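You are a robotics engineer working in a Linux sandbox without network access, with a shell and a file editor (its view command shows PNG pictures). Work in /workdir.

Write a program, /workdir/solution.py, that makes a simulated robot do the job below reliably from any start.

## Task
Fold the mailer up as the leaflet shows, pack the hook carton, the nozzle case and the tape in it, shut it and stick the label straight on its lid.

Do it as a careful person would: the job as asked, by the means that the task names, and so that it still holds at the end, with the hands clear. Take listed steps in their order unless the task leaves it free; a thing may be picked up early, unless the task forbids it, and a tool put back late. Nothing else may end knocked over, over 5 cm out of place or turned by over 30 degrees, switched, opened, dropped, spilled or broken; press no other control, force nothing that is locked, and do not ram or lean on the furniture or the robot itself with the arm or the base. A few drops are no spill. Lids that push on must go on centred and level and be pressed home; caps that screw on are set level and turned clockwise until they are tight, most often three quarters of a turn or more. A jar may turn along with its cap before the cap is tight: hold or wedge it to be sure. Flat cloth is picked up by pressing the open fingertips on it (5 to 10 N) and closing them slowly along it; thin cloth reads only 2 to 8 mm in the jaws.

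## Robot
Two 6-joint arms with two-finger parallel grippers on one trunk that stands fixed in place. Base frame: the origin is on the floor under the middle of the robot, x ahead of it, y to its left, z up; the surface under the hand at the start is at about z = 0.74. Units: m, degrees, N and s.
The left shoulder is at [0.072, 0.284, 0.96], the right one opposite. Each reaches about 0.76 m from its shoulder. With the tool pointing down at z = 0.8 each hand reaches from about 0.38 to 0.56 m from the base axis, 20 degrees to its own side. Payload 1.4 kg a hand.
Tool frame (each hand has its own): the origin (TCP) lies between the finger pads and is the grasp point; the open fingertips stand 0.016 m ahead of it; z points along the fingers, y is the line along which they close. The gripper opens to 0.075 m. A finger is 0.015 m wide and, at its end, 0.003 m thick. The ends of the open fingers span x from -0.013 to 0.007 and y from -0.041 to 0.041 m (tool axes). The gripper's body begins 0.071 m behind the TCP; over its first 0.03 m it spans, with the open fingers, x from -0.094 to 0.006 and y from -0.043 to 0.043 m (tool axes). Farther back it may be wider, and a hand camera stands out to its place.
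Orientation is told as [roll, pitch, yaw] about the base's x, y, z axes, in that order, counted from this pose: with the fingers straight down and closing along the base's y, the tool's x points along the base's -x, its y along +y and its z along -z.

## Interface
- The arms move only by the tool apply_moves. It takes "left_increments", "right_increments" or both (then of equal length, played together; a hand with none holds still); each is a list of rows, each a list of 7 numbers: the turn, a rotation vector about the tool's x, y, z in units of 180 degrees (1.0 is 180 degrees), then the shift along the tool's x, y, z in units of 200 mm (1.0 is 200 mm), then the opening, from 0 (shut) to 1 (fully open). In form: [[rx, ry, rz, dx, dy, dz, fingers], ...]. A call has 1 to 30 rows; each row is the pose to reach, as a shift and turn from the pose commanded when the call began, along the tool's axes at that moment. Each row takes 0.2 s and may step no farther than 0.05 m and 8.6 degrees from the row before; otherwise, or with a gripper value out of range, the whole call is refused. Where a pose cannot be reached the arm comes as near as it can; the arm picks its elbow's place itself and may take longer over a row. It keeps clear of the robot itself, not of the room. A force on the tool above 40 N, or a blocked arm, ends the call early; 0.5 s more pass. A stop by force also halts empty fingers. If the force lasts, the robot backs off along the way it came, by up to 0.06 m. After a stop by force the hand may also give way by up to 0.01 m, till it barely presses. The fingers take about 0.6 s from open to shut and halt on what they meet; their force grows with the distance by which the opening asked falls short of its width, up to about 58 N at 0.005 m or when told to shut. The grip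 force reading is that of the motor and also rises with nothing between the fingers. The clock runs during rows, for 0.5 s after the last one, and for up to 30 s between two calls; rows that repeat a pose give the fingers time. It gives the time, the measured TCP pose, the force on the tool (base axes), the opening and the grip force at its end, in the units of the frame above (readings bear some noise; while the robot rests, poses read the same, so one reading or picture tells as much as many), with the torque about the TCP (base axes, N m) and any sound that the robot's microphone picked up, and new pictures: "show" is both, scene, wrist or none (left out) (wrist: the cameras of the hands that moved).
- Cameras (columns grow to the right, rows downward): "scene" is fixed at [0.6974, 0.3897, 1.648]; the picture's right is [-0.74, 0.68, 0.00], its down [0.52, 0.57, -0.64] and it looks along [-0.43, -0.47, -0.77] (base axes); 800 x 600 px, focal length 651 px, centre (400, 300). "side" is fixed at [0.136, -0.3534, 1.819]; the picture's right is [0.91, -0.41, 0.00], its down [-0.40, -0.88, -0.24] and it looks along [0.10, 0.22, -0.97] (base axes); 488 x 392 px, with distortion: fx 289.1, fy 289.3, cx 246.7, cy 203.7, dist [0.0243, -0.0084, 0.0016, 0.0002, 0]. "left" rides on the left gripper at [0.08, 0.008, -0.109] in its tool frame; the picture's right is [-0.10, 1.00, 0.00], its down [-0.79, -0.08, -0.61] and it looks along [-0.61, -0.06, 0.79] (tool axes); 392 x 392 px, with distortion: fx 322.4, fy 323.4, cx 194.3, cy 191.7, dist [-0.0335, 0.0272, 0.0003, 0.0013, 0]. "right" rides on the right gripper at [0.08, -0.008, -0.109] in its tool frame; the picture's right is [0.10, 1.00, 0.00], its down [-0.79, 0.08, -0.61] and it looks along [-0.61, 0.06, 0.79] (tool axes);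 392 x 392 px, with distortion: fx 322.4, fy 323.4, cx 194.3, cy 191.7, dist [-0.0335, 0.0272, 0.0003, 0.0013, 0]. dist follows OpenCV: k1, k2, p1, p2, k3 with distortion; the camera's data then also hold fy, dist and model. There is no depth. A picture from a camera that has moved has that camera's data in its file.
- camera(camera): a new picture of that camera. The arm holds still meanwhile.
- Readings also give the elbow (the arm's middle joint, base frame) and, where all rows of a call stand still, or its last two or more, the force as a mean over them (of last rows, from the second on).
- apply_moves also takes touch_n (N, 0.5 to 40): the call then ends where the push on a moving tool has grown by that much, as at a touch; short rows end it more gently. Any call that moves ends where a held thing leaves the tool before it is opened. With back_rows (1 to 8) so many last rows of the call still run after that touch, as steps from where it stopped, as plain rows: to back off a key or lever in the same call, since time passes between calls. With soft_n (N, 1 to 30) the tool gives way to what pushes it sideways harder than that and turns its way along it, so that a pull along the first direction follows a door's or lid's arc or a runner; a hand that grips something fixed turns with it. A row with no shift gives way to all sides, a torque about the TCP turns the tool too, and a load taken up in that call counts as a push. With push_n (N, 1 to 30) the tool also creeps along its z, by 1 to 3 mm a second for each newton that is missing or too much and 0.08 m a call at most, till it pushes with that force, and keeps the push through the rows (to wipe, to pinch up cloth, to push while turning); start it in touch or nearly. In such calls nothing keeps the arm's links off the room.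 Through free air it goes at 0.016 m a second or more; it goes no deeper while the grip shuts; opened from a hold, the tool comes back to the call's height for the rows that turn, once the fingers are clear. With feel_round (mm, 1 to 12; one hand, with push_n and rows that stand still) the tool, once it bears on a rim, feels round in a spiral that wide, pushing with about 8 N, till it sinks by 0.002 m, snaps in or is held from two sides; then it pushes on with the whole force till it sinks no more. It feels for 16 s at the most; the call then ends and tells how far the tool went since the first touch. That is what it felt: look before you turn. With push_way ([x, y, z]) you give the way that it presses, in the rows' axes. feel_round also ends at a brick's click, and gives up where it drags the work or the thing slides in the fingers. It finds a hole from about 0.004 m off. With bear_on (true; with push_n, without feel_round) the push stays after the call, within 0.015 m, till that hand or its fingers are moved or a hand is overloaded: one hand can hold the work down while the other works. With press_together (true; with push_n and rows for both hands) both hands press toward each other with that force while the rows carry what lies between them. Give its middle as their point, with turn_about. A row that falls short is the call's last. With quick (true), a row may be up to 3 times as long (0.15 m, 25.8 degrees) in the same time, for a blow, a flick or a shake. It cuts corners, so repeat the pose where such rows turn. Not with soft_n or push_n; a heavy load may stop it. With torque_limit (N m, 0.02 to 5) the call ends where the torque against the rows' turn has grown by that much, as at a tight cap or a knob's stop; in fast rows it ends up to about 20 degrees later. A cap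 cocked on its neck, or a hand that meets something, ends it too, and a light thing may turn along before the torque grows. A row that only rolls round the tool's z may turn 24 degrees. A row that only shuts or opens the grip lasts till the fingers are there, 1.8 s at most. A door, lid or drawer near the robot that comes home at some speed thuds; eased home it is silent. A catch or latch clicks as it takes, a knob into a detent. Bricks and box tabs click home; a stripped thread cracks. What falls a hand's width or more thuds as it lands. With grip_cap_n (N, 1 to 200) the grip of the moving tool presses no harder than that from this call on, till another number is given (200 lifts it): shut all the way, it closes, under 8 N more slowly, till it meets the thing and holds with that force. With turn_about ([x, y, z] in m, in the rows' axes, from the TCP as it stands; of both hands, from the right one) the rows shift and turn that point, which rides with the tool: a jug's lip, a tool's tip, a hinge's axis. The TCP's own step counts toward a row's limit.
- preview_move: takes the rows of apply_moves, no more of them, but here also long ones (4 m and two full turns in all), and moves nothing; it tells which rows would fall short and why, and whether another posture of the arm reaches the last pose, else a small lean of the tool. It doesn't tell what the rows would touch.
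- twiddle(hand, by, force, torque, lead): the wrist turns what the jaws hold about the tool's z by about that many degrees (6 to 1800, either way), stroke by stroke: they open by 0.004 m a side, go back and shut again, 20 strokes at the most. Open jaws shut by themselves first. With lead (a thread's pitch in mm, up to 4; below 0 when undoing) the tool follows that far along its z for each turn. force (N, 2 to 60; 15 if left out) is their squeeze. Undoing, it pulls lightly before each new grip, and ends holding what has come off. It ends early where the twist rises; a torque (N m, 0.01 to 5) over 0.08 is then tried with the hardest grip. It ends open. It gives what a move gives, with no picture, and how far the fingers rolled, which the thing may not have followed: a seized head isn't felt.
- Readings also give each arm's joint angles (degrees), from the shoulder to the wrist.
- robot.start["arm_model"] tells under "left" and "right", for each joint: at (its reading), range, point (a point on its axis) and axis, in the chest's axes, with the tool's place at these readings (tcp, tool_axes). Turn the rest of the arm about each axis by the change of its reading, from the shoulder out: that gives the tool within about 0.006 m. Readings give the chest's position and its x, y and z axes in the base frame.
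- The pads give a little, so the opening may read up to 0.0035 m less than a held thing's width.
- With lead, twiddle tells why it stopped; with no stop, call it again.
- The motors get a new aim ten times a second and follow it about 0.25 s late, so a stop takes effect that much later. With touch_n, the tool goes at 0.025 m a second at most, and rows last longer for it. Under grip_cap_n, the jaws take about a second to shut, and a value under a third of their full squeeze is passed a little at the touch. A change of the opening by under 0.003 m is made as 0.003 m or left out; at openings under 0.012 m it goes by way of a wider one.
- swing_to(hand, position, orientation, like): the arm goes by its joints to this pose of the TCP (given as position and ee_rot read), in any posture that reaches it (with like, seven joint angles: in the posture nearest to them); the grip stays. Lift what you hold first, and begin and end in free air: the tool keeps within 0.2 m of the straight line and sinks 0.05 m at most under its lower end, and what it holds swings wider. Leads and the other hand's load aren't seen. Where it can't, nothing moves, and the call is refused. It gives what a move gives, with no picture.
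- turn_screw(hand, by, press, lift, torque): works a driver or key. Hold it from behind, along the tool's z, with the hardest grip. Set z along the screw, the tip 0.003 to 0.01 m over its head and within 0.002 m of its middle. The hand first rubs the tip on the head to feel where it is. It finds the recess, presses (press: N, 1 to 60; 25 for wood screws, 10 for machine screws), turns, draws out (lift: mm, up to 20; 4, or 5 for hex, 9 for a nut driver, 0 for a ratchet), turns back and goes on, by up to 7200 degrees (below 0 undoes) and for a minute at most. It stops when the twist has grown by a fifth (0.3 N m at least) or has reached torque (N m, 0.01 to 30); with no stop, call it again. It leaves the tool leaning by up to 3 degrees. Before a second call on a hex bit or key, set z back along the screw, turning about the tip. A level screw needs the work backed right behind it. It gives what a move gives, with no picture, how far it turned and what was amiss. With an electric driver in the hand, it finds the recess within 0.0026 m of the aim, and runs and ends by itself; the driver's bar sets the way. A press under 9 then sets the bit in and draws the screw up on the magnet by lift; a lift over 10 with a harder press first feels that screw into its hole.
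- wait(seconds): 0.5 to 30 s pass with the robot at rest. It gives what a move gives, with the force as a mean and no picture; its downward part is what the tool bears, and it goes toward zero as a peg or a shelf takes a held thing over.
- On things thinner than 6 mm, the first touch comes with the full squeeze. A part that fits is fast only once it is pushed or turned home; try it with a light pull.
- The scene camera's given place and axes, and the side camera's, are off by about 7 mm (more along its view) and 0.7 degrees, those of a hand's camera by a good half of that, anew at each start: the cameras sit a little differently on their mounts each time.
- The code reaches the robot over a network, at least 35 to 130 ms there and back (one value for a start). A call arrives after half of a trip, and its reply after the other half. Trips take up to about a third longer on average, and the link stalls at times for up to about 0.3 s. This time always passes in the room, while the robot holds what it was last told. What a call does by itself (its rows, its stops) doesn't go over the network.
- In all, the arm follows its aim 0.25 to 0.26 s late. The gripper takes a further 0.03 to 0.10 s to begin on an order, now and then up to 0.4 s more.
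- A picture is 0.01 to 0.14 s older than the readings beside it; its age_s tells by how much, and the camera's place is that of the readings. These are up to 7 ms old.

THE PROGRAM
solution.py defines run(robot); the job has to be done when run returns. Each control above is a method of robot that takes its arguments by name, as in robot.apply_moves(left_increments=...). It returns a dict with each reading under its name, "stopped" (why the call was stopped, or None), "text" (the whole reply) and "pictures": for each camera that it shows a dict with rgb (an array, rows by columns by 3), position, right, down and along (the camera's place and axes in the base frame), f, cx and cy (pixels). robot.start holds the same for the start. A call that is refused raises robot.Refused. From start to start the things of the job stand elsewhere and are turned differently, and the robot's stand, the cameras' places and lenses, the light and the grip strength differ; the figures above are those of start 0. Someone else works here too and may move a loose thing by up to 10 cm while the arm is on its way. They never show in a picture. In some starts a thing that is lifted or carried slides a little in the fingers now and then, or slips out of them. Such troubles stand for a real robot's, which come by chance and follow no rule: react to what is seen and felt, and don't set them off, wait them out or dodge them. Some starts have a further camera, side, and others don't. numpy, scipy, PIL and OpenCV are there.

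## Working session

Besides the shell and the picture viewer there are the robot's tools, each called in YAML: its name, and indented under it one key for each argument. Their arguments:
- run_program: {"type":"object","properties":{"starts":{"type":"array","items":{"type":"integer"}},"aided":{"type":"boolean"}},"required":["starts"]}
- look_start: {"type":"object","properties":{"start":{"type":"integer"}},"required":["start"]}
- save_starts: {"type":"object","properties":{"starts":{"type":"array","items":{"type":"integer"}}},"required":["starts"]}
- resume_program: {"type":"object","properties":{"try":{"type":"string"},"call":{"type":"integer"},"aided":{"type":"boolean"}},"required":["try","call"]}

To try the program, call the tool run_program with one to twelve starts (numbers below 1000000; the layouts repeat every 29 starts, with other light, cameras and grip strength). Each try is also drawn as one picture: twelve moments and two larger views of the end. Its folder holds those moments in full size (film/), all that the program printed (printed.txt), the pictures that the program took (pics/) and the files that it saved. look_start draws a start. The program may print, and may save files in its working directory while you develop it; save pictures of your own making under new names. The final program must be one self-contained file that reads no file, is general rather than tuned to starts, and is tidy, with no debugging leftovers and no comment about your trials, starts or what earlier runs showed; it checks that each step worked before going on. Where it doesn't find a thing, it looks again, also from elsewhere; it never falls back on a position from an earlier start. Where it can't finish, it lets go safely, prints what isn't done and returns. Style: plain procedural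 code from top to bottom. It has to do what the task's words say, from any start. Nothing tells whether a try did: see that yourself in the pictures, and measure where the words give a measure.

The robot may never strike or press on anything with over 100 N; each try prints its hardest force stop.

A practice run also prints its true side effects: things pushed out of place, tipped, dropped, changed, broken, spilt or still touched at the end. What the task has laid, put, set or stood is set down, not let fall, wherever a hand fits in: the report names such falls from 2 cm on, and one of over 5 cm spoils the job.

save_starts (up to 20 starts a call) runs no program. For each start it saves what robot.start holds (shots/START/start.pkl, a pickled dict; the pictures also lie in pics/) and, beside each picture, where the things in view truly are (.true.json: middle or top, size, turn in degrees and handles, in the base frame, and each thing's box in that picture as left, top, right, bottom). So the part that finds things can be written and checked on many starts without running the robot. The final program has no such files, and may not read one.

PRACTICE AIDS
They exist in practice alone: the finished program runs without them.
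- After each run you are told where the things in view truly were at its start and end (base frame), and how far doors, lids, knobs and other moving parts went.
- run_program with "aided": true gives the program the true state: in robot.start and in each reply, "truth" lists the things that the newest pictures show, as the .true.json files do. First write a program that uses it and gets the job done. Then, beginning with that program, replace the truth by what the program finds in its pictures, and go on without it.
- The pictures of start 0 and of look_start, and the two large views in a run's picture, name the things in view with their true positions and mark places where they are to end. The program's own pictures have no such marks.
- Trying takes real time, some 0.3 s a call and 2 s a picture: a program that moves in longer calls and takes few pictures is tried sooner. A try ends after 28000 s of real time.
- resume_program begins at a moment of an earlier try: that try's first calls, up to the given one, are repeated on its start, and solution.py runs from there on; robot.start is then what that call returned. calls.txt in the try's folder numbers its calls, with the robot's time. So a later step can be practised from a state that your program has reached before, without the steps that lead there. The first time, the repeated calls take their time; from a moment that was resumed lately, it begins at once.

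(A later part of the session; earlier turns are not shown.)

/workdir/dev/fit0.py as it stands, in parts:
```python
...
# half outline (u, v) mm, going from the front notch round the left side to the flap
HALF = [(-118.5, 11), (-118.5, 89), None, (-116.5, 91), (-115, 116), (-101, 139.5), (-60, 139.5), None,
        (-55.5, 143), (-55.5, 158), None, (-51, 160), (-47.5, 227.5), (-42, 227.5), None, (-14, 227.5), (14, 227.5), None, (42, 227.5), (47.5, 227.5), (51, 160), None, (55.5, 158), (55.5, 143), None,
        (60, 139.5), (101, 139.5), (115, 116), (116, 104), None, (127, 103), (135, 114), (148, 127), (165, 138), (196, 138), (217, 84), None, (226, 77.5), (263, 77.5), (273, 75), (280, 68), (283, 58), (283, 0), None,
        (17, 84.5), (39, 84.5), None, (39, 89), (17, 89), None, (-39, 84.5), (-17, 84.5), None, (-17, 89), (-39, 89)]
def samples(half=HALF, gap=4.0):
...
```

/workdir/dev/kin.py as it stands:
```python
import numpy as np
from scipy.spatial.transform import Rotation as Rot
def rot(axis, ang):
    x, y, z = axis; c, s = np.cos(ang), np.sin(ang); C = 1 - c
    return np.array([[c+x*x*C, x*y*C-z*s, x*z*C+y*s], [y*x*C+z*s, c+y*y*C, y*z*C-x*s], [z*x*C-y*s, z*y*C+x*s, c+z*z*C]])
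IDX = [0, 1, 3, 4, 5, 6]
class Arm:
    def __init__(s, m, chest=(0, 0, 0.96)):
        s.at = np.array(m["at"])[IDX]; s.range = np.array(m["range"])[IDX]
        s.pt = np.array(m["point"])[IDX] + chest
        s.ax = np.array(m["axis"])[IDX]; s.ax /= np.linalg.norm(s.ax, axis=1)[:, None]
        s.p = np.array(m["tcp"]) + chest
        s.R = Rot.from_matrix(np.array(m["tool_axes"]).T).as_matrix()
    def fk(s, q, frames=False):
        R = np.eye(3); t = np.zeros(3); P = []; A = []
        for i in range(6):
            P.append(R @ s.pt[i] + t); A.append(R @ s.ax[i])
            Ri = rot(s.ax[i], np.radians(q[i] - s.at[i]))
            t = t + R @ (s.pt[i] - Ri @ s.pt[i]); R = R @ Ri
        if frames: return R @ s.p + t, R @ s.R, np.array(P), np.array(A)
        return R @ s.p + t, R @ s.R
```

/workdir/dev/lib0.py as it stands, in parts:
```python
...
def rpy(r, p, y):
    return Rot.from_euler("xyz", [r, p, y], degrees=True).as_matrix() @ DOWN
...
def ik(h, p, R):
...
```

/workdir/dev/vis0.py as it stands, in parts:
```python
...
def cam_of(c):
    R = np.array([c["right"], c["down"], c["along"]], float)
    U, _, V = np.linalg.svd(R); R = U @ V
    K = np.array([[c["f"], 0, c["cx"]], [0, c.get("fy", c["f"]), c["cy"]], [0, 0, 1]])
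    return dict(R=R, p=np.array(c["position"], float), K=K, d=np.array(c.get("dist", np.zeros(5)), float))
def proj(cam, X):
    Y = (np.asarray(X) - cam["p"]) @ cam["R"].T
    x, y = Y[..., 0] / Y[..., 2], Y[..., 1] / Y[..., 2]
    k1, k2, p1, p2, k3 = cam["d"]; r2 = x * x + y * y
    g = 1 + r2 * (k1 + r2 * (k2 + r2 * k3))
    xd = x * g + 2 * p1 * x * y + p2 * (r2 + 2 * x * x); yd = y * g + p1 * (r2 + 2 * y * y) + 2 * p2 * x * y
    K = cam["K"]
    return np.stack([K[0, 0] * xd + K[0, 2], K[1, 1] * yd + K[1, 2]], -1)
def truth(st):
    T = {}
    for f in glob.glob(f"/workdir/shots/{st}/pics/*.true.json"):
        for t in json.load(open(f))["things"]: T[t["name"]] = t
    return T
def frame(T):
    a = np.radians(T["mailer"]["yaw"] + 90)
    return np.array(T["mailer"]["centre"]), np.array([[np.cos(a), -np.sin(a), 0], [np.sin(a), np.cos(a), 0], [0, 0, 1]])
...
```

View /workdir/v/a.png

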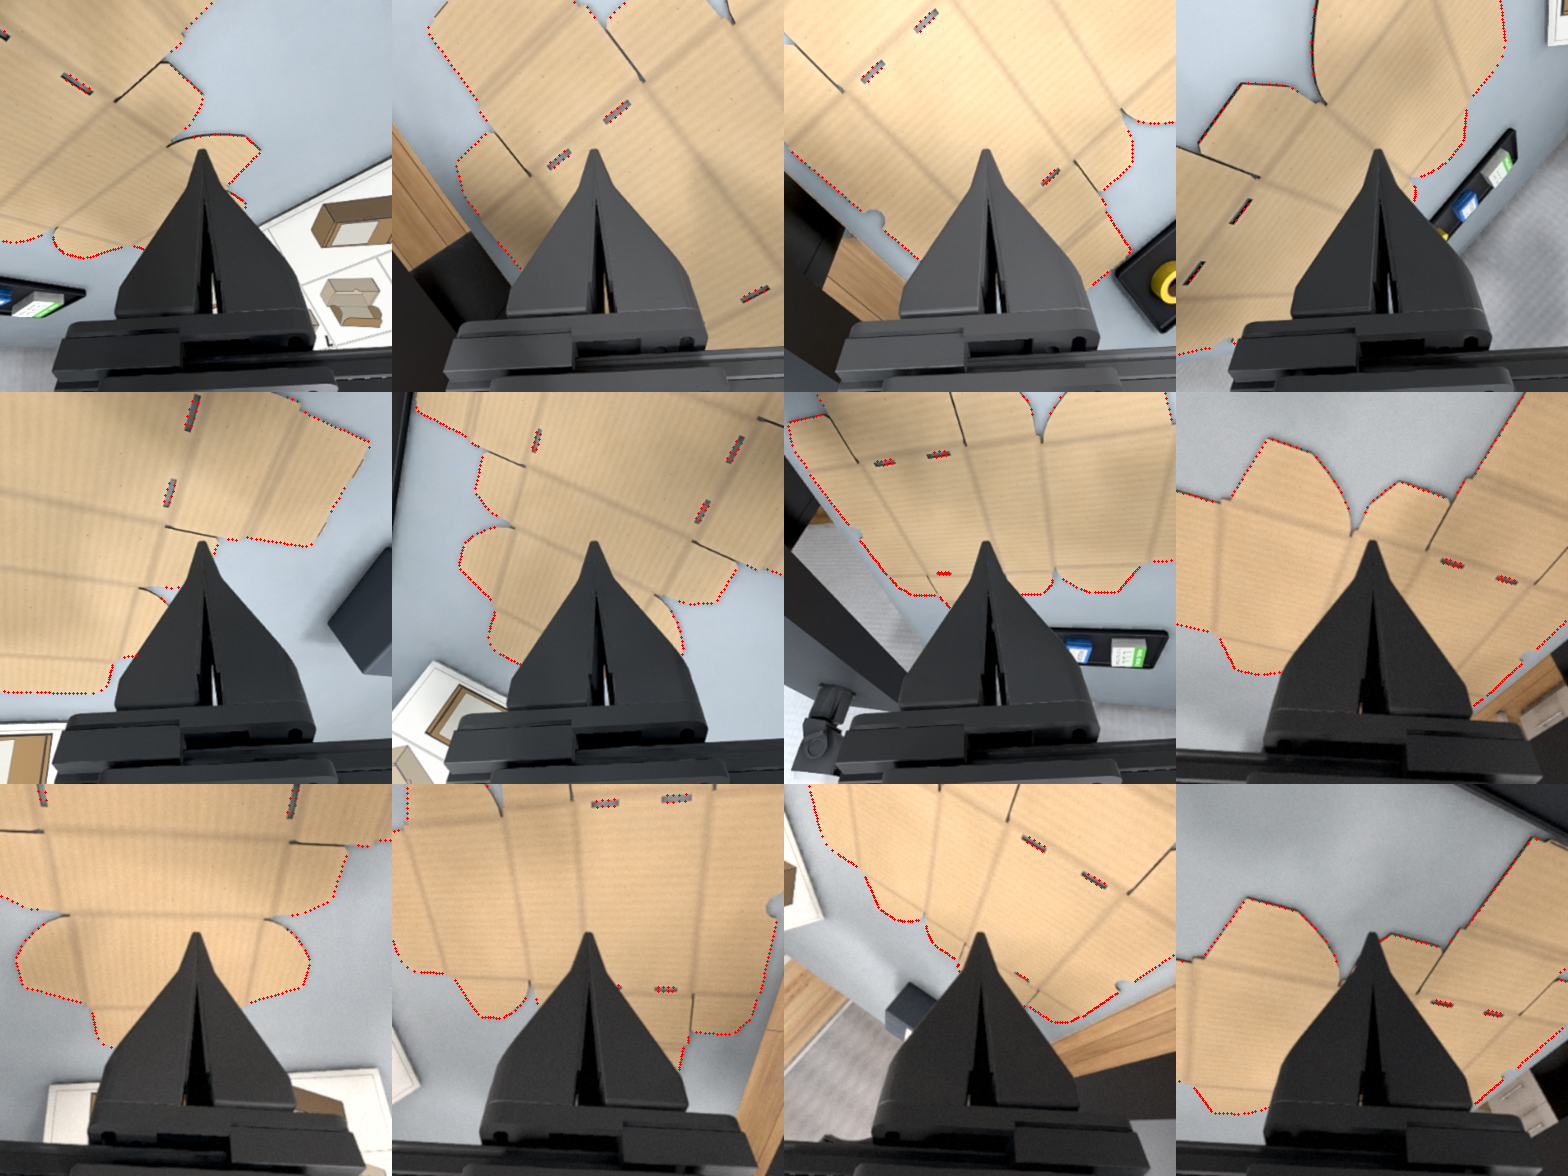

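```bash
cd /workdir; cat > dev/cal0.py <<'EOF'
import sys; sys.path.insert(0, "/workdir/dev")
from vis0 import *
from lib0 import rpy, Rot, ik
from kin import Arm
from scipy.optimize import least_squares
np.set_printoptions(precision=2, suppress=True, linewidth=170)
for run, st in (("006_start3", 3), ("006_start28", 28)):
  D = pickle.load(open(f"/workdir/v/cal_{run}.pkl", "rb"))
  s = pickle.load(open(f"/workdir/shots/{st}/start.pkl", "rb"))
  for h in ("left", "right"):
    arm = Arm(s["arm_model"][h]); rows = []
    for hh, rd, cam, cam2, ok, res, tg, C in D:
        if hh != h or ok.sum() < 60 or np.median(abs(res)) > 0.4: continue
        p = np.array(rd[h + "_position"]); R = rpy(*rd[h + "_ee_rot"])
        _, _, P, A = arm.fk(ik(h, p, R), True)
        rows.append((p, R, P, A, cam, cam2, C, ik(h, p, R)))
    def design(r, kinds):
        p, R, P, A, cam, cam2, C, q = r
        Jq = np.stack([np.r_[np.cross(A[i], cam["p"] - P[i]), A[i]] for i in range(6)], 1) * np.pi / 180
        cols = [Jq]
        Rc = cam["R"].T
        cols.append(np.block([[R / 1000, np.zeros((3, 3))], [np.zeros((3, 3)), R * np.pi / 180]]))
        if "g" in kinds:
            ms = [(1.4, (P[1] + P[2]) / 2, 1), (1.0, (P[2] + P[3]) / 2, 2), (0.45, P[4], 3), (0.4, P[5], 4), (0.7, p + R @ [-0.044, 0, -0.1], 5)]
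            tau = np.array([sum(np.cross(x - P[i], [0, 0, -9.81 * m]) @ A[i] for m, x, j in ms if j >= i) for i in range(6)])
            cols.append((Jq * tau)[:, 1:5])
        if "s" in kinds: cols.append(Jq * (q - [30, 30, 90, 50, 90, 0]) / 57)
        if "m" in kinds:
            c = np.array([0.35, 0, 0.74])
            cols.append(np.array([[1e-3, 0, 0, 0, 0, 0], [0, 1e-3, 0, 0, 0, 0], np.r_[np.cross([0, 0, 1], cam["p"] - c), 0, 0, 1] * np.pi / 180]).T * 0.3)
        return np.hstack(cols)
    for kinds in ("", "g", "gm", "gsm"):
        A = np.array([design(r, kinds) for r in rows])
        b = np.array([np.r_[r[5]["p"] - r[4]["p"], Rot.from_matrix(r[5]["R"].T @ r[4]["R"]).as_rotvec()] for r in rows])
        W = np.array([1e3] * 3 + [300] * 3)
        n = A.shape[2]
        x = np.linalg.lstsq(np.vstack([(A * W[:, None]).reshape(-1, n), np.eye(n) * 0.2]), np.r_[(b * W).ravel(), np.zeros(n)], rcond=None)[0]
        e = b - A @ x
        et = np.array([ee[:3] + np.cross(ee[3:], r[0] - r[4]["p"]) for ee, r in zip(e, rows)])
        print(st, h, len(rows), kinds, "tcp rms", 1000 * et.std(0), "rot", np.degrees(e[:, 3:].std(0)))
        if kinds in ("gm", "gsm"): print("    q", x[:6], "cam", x[6:12], "rest", x[12:])
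EOF
python3 dev/cal0.py
```

```text
3 left 26  tcp rms [1.09 1.12 1.39] rot [0.37 0.28 0.24]
3 left 26 g tcp rms [0.99 1.18 1.24] rot [0.36 0.26 0.24]
3 left 26 gm tcp rms [1.08 1.03 1.22] rot [0.33 0.23 0.24]
    q [ 0.81 -1.08 -0.27 -1.48  1.52  1.07] cam [ 3.85 -0.11 -0.87 -0.36 -0.18  0.37] rest [ 0.06  0.13  0.46  0.47 -5.52  5.26  2.05]
3 left 26 gsm tcp rms [1.09 1.06 1.08] rot [0.31 0.24 0.24]
    q [ 0.79 -4.87  2.88 -1.92  1.53  1.05] cam [ 3.92 -0.16 -0.79 -0.35 -0.17  0.36] rest [ 0.45 -0.45  1.37  4.14  0.11 -2.48  0.11  0.85  2.08 -0.01 -4.69  4.4   2.04]
3 right 26  tcp rms [2.28 1.64 1.56] rot [0.25 0.21 0.2 ]
3 right 26 g tcp rms [1.86 1.4  1.41] rot [0.2  0.16 0.2 ]
3 right 26 gm tcp rms [0.93 0.84 1.33] rot [0.2  0.14 0.2 ]
    q [-0.52 -0.   -1.11  2.36  1.28 -0.58] cam [ 1.03 -0.08  4.94  0.07 -0.06 -1.38] rest [ 0.05  0.13  0.62  0.29 14.28 14.61  0.65]
3 right 26 gsm tcp rms [0.91 0.83 1.33] rot [0.19 0.14 0.2 ]
    q [-0.51 -0.01 -0.7   2.19  1.27 -0.59] cam [ 1.04 -0.05  4.85  0.08 -0.06 -1.37] rest [ 0.05  0.04  1.02  2.03 -0.05  0.01  0.14  0.51  0.97  0.02 13.81 14.13  0.62]
28 left 26  tcp rms [2.25 2.3  1.59] rot [0.37 0.36 0.2 ]
28 left 26 g tcp rms [1.71 2.14 1.41] rot [0.4  0.26 0.2 ]
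28 left 26 gm tcp rms [1.13 0.73 1.3 ] rot [0.29 0.18 0.19]
    q [-2.   -0.23 -1.07  3.15 -0.8   4.06] cam [-3.87 -2.63  4.12 -0.15  0.01  0.88] rest [  0.06   0.21   0.5    0.36  15.09 -14.71  -3.91]
28 left 26 gsm tcp rms [1.11 0.79 1.31] rot [0.28 0.18 0.2 ]
    q [-1.96 -1.18 -1.24  3.32 -0.8   4.09] cam [-3.78 -2.59  4.88 -0.15  0.    0.89] rest [  0.18   0.14   0.77   1.43  -0.1   -0.39   0.62   0.58   0.6    0.02  12.68 -12.23  -3.88]
28 right 26  tcp rms [1.41 1.23 1.5 ] rot [0.27 0.36 0.29]
28 right 26 g tcp rms [1.06 1.09 1.35] rot [0.27 0.23 0.29]
28 right 26 gm tcp rms [1.04 0.98 1.36] rot [0.27 0.22 0.29]
    q [-1.43  0.26 -1.99  1.07 -2.8   0.13] cam [-5.45  0.75  7.43  0.09 -0.44  0.  ] rest [0.01 0.35 0.34 0.74 3.14 3.15 0.06]
28 right 26 gsm tcp rms [0.9  0.94 1.13] rot [0.27 0.22 0.28]
    q [-1.47 -3.54  1.36  0.35 -2.77  0.16] cam [-5.48  1.02  5.88  0.09 -0.46  0.05] rest [ 0.4  -0.14  0.87  1.82  0.11 -3.12 -0.66  0.04  0.68  0.    6.75  6.81  0.43]
```

```bash
cd /workdir; cat > dev/refine.py <<'EOF'
# refine the outline's vertices from many views
import sys; sys.path.insert(0, "/workdir/dev")
from fit0 import *
import collections
P, N, I = samples()
off = np.zeros(len(P))
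sets = [(pickle.load(open(f"/workdir/v/cal_{run}.pkl", "rb")), frame(truth(st))) for run, st in (("006_start3", 3), ("006_start28", 28))]
acc = collections.defaultdict(list)
for D, (c, R) in sets:
    c[2] = 0.74
    for h, rd, cam, cam2, ok, res, tg, C in D:
        if ok.sum() < 100: continue
        X = P @ R.T + c; Nw = N @ R.T
        uv = proj(cam2, X); t = proj(cam2, X + 0.001 * np.cross(Nw, [0, 0, 1])) - uv
        n = np.c_[-t[:, 1], t[:, 0]]; n /= np.linalg.norm(n, axis=1)[:, None]
        sc = ((proj(cam2, X + 0.001 * Nw) - uv) * n).sum(1)
        d = ((tg - uv) * n).sum(1) / sc
        face = ((cam2["p"] - X) * Nw).sum(1) > 0
        for i in np.where(ok)[0]: acc[i // 2, face[i]].append(d[i])
for seg in np.unique(I):
    ks = np.unique(np.where(I == seg)[0] // 2)
    print(HALF[seg], HALF[seg + 1], "away", np.round([np.median(acc[k, False]) if acc[k, False] else np.nan for k in ks[[0, len(ks) // 2, -1]]], 2), "facing", np.round([np.median(acc[k, True]) if acc[k, True] else np.nan for k in ks[[0, len(ks) // 2, -1]]], 2))
EOF
python3 dev/refine.py
```

```text
(-118.5, 11) (-118.5, 89) away [ 0.08  0.06 -0.02] facing [nan nan nan]
(-116.5, 91) (-115, 116) away [-0.03 -0.05 -0.22] facing [nan nan nan]
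(-115, 116) (-101, 139.5) away [-0.68 -0.44 -0.31] facing [-1.83   nan   nan]
(-101, 139.5) (-60, 139.5) away [ 0.01 -0.06  0.01] facing [0.25 0.21 0.22]
(-55.5, 143) (-55.5, 158) away [-0.14 -0.14 -0.31] facing [-0.33 -0.36 -0.36]
(-51, 160) (-47.5, 227.5) away [0.21 0.4  0.25] facing [0.11 0.23 0.14]
(-47.5, 227.5) (-42, 227.5) away [-0.38 -0.38 -0.38] facing [nan nan nan]
(-14, 227.5) (14, 227.5) away [-0.22 -0.28 -0.2 ] facing [-0.08 -0.1  -0.17]
(42, 227.5) (47.5, 227.5) away [-0.28 -0.28 -0.28] facing [0.07 0.07 0.07]
(47.5, 227.5) (51, 160) away [ 0.26  0.26 -0.06] facing [0.4  0.28 0.26]
(55.5, 158) (55.5, 143) away [-0.41 -0.4  -0.35] facing [-0.36 -0.34 -0.36]
(60, 139.5) (101, 139.5) away [0.16 0.25 0.27] facing [0.15 0.18 0.2 ]
(101, 139.5) (115, 116) away [-0.22 -0.36 -0.56] facing [-0.37 -0.51 -0.58]
(115, 116) (116, 104) away [-0.23 -0.27 -0.27] facing [-0.32 -0.23 -0.23]
(127, 103) (135, 114) away [-0.47 -0.46 -0.46] facing [-0.28 -0.23 -0.23]
(135, 114) (148, 127) away [-0.54 -0.53 -0.88] facing [-0.39 -0.35 -0.75]
(148, 127) (165, 138) away [-0.87 -0.51 -0.26] facing [-0.66 -0.31 -0.21]
(165, 138) (196, 138) away [0.05 0.09 0.13] facing [-0.08 -0.05 -0.09]
(196, 138) (217, 84) away [ 0.86  0.3  -0.48] facing [ 0.49 -0.06 -0.61]
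(226, 77.5) (263, 77.5) away [0.04 0.18 0.13] facing [ 0.15  0.1  -0.06]
(263, 77.5) (273, 75) away [-0.03 -0.03 -0.03] facing [-0.67 -0.67 -0.67]
(273, 75) (280, 68) away [-0.69 -0.69 -0.69] facing [-0.9 -0.9 -0.9]
(280, 68) (283, 58) away [-0.33 -0.33 -0.33] facing [nan nan nan]
(283, 58) (283, 0) away [-0.22 -0.11 -0.14] facing [nan nan nan]
(17, 84.5) (39, 84.5) away [-0.28 -0.25 -0.17] facing [-0.03 -0.06 -0.03]
(39, 89) (17, 89) away [0.15 0.2  0.15] facing [0.04 0.07 0.07]
(-39, 84.5) (-17, 84.5) away [-0.1  -0.05 -0.04] facing [0.02 0.02 0.03]
(-17, 89) (-39, 89) away [0.13 0.03 0.14] facing [0.12 0.12 0.1 ]
```

```bash
cd /workdir; cat > dev/cal1.py <<'EOF'
import sys; sys.path.insert(0, "/workdir/dev")
from vis0 import *
from lib0 import rpy, Rot, ik
from kin import Arm
np.set_printoptions(precision=2, suppress=True, linewidth=170)
for run, st in (("006_start3", 3), ("006_start28", 28)):
  D = pickle.load(open(f"/workdir/v/cal_{run}.pkl", "rb"))
  s = pickle.load(open(f"/workdir/shots/{st}/start.pkl", "rb"))
  for h in ("left", "right"):
    arm = Arm(s["arm_model"][h]); rows = []; prev = None
    for hh, rd, cam, cam2, ok, res, tg, C in D:
        if hh != h: continue
        p = np.array(rd[h + "_position"]); R = rpy(*rd[h + "_ee_rot"]); q = ik(h, p, R)
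        sg = np.zeros(6)
        if prev is not None:
            Rm = R @ Rot.from_rotvec(0.1 * Rot.from_matrix(R.T @ prev[1]).as_rotvec()).as_matrix()
            qq = ik(h, p + 0.1 * (prev[0] - p), Rm)
            sg = np.tanh((q - qq) / 0.3)
        prev = (p, R)
        if ok.sum() < 60 or np.median(abs(res)) > 0.4: continue
        _, _, P, A = arm.fk(q, True)
        rows.append((p, R, P, A, cam, cam2, C, q, sg))
    def design(r, kinds):
        p, R, P, A, cam, cam2, C, q, sg = r
        Jq = np.stack([np.r_[np.cross(A[i], cam["p"] - P[i]), A[i]] for i in range(6)], 1) * np.pi / 180
        cols = [Jq]
        cols.append(np.block([[R / 1000, np.zeros((3, 3))], [np.zeros((3, 3)), R * np.pi / 180]]))
        ms = [(1.4, (P[1] + P[2]) / 2, 1), (1.0, (P[2] + P[3]) / 2, 2), (0.45, P[4], 3), (0.4, P[5], 4), (0.7, p + R @ [-0.044, 0, -0.1], 5)]
        tau = np.array([sum(np.cross(x - P[i], [0, 0, -9.81 * m]) @ A[i] for m, x, j in ms if j >= i) for i in range(6)])
        if "g" in kinds: cols.append((Jq * tau)[:, 1:5])
        if "t" in kinds: cols.append((Jq * np.tanh(tau / 0.1))[:, 3:5])
        if "b" in kinds: cols.append(Jq * sg)
        if "l" in kinds: cols.append(np.array([np.r_[(P[i + 1] - P[i]) / np.linalg.norm(P[i + 1] - P[i]) / 1000, 0, 0, 0] for i in (1, 2)]).T)
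        if "m" in kinds: cols.append(np.eye(6)[:, :3] / 1000)
        return np.hstack(cols)
    for kinds in ("g", "gl", "gm", "gb", "gbt", "gbtl", "gbtm"):
        A = np.array([design(r, kinds) for r in rows])
        b = np.array([np.r_[r[5]["p"] - r[4]["p"], Rot.from_matrix(r[5]["R"].T @ r[4]["R"]).as_rotvec()] for r in rows])
        W = np.array([1e3] * 3 + [300] * 3)
        n = A.shape[2]
        x = np.linalg.lstsq(np.vstack([(A * W[:, None]).reshape(-1, n), np.eye(n) * 0.2]), np.r_[(b * W).ravel(), np.zeros(n)], rcond=None)[0]
        e = b - A @ x
        et = np.array([ee[:3] + np.cross(ee[3:], r[0] - r[4]["p"]) for ee, r in zip(e, rows)])
        print(st, h, len(rows), kinds, "tcp rms", 1000 * et.std(0), "rot", np.degrees(e[:, 3:].std(0)))
        if kinds in ("gbtm",): print("    q", x[:6], "cam", x[6:12], "rest", x[12:])
EOF
sed -i 's/(-115, 116), (-101, 139.5)/(-114.8, 115.3), (-100.6, 139.5)/; s/(101, 139.5), (115, 116), (116, 104)/(100.6, 139.5), (114.8, 115.3), (115.7, 104)/; s/55\.5/55.1/g; s/227\.5/227.3/g; s/47\.5/47.8/g; s/(-51, 160)/(-51.2, 160)/; s/(51, 160)/(51.2, 160)/; s/(127, 103), (135, 114), (148, 127), (165, 138), (196, 138), (217, 84)/(127.4, 102.8), (135.4, 113.6), (148.6, 126.4), (165.3, 138), (196.8, 138), (216.5, 84)/; s/(273, 75), (280, 68), (283, 58), (283, 0)/(272.6, 74.4), (279.5, 67.4), (282.8, 58), (282.8, 0)/' dev/fit0.py; python3 dev/fit0.py 006_start3 3 >/dev/null; python3 dev/fit0.py 006_start28 28 > /dev/null; python3 dev/cal1.py
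```

```text
3 left 26 g tcp rms [0.96 1.03 1.17] rot [0.3  0.23 0.22]
3 left 26 gl tcp rms [0.83 0.93 1.18] rot [0.29 0.23 0.22]
3 left 26 gm tcp rms [1.01 0.92 1.14] rot [0.27 0.2  0.22]
3 left 26 gb tcp rms [0.95 1.08 1.14] rot [0.28 0.21 0.22]
3 left 26 gbt tcp rms [0.8  1.19 1.14] rot [0.25 0.18 0.22]
3 left 26 gbtl tcp rms [0.74 1.07 1.13] rot [0.25 0.18 0.21]
3 left 26 gbtm tcp rms [0.82 0.98 1.08] rot [0.24 0.18 0.21]
    q [ 0.35 -0.53  0.64 -1.91  1.57  1.34] cam [ 3.41 -0.22 -1.13 -0.36 -0.15  0.44] rest [ 0.02 -0.01 -0.03 -0.13  0.34  0.12 -0.06 -0.04 -0.01  0.    0.04  0.03 -4.67  0.08  1.47]
3 right 26 g tcp rms [1.77 1.51 1.24] rot [0.18 0.15 0.15]
3 right 26 gl tcp rms [1.11 1.4  1.27] rot [0.15 0.12 0.15]
3 right 26 gm tcp rms [0.7  0.79 1.18] rot [0.16 0.11 0.15]
3 right 26 gb tcp rms [1.75 1.42 1.18] rot [0.18 0.14 0.17]
3 right 26 gbt tcp rms [1.76 1.42 1.17] rot [0.18 0.14 0.17]
3 right 26 gbtl tcp rms [1.18 1.34 1.21] rot [0.14 0.11 0.15]
3 right 26 gbtm tcp rms [0.76 0.82 1.14] rot [0.15 0.1  0.15]
    q [-0.27 -0.66 -0.34  2.38  1.27 -0.77] cam [ 1.12  0.41  4.43  0.07 -0.04 -1.14] rest [ 0.07  0.05  0.71  0.76 -0.01 -0.08  0.02 -0.03  0.03  0.08  0.03 -0.03  6.84  3.99 -1.95]
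28 left 26 g tcp rms [1.65 2.17 1.42] rot [0.37 0.27 0.17]
28 left 26 gl tcp rms [1.47 2.02 1.51] rot [0.31 0.27 0.17]
28 left 26 gm tcp rms [1.04 0.67 1.32] rot [0.25 0.16 0.17]
28 left 26 gb tcp rms [1.52 1.98 1.33] rot [0.37 0.27 0.2 ]
28 left 26 gbt tcp rms [1.49 1.98 1.29] rot [0.35 0.28 0.2 ]
28 left 26 gbtl tcp rms [1.41 1.79 1.33] rot [0.29 0.28 0.19]
28 left 26 gbtm tcp rms [0.99 0.68 1.19] rot [0.22 0.16 0.17]
    q [-0.78 -0.53  0.17  3.03 -0.79  4.12] cam [-4.18 -2.54  3.25 -0.14  0.05  0.9 ] rest [ 0.06  0.02  0.23  1.09  0.25 -0.16 -0.04 -0.05  0.02  0.05 -0.03 -0.04 11.73  1.05 -1.39]
28 right 26 g tcp rms [0.9  1.19 1.53] rot [0.18 0.15 0.25]
28 right 26 gl tcp rms [0.84 1.21 1.56] rot [0.17 0.15 0.25]
28 right 26 gm tcp rms [0.88 1.   1.5 ] rot [0.19 0.16 0.25]
28 right 26 gb tcp rms [0.95 1.04 1.5 ] rot [0.16 0.15 0.25]
28 right 26 gbt tcp rms [0.86 1.04 1.5 ] rot [0.17 0.14 0.25]
28 right 26 gbtl tcp rms [0.84 1.03 1.52] rot [0.17 0.13 0.25]
28 right 26 gbtm tcp rms [0.87 0.86 1.47] rot [0.18 0.15 0.25]
    q [-1.24  0.86 -1.63  0.55 -2.77  0.47] cam [-5.42  0.67  6.57  0.07 -0.44 -0.16] rest [-0.03  0.33  0.01  0.6   0.16 -0.03 -0.08 -0.01 -0.06  0.03 -0.05  0.    1.56 -0.58  1.54]
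```

```bash
cd /workdir; cat > dev/tips.py <<'EOF'
import sys; sys.path.insert(0, "/workdir/dev")
from vis0 import *
from lib0 import rpy, Rot
from scipy.ndimage import map_coordinates
np.set_printoptions(precision=2, suppress=True, linewidth=170)
def tip(gray, guess):
    x0, y0 = int(guess[0]) - 35, int(guess[1]) - 35
    g = cv2.resize(gray[y0:y0 + 80, x0:x0 + 70].astype(np.float32), None, fx=4, fy=4, interpolation=cv2.INTER_CUBIC)
    lo, hi = np.percentile(g, 4), np.percentile(g[:100], 50)
    n, lab, st, _ = cv2.connectedComponentsWithStats((g < (lo + hi) / 2).astype(np.uint8))
    k = np.bincount(lab[-1][lab[-1] > 0]).argmax()
    top = st[k, 1]
    xs = np.where(lab[top + 8] == k)[0]
    return np.array([x0 + (xs.mean() + 0.5) / 4 - 0.5, y0 + top / 4 - 0.5]), len(xs) / 4
if __name__ == "__main__":
  for h in ("left", "right"):
    out = []
    for st in range(29):
        s = pickle.load(open(f"/workdir/shots/{st}/start.pkl", "rb"))
        pic = s["pictures"][h]; cam = cam_of(pic)
        p = np.array(s[h + "_position"]); R = rpy(*s[h + "_ee_rot"])
        row = []
        for y in (-0.039, 0.039):
            g = proj(cam, p + R @ [0.006, y, 0.016])
            t, w = tip(pic["rgb"].mean(2), g)
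            row += [*(t - g), w]
        out.append(row)
    out = np.array(out); ok = (abs(out[:, [0, 1, 3, 4]]).max(1) < 30) & (out[:, [2, 5]].max(1) < 10)
    print(h, g, ok.sum(), out[ok].mean(0), out[ok].std(0), np.median(out[ok], 0), R.T @ (cam["p"] - p) * 1000, cam["R"] @ R * 100)
    print((out[ok][:, 3] - out[ok][:, 0]).mean(), (out[ok][:, 3] - out[ok][:, 0]).std())
EOF
python3 dev/tips.py
```

```text
left [279.46 143.43] 28 [-1.09  0.64  7.68 -0.55  0.57  7.52] [8.27 4.97 0.34 8.89 5.42 0.83] [-0.98  2.46  7.75 -0.44  2.14  7.62] [  79.54    8.11 -109.15] [[ -9.7   99.53  -0.24]
 [-78.65  -7.81 -61.26]
 [-60.99  -5.75  79.04]]
0.5370877197886921 7.398333473412223Traceback (most recent call last):
  File "/workdir/dev/tips.py", line 25, in <module>
    t, w = tip(pic["rgb"].mean(2), g)
           ~~~^^^^^^^^^^^^^^^^^^^^^^^
  File "/workdir/dev/tips.py", line 11, in tip
    k = np.bincount(lab[-1][lab[-1] > 0]).argmax()
ValueError: attempt to get argmax of an empty sequence
```

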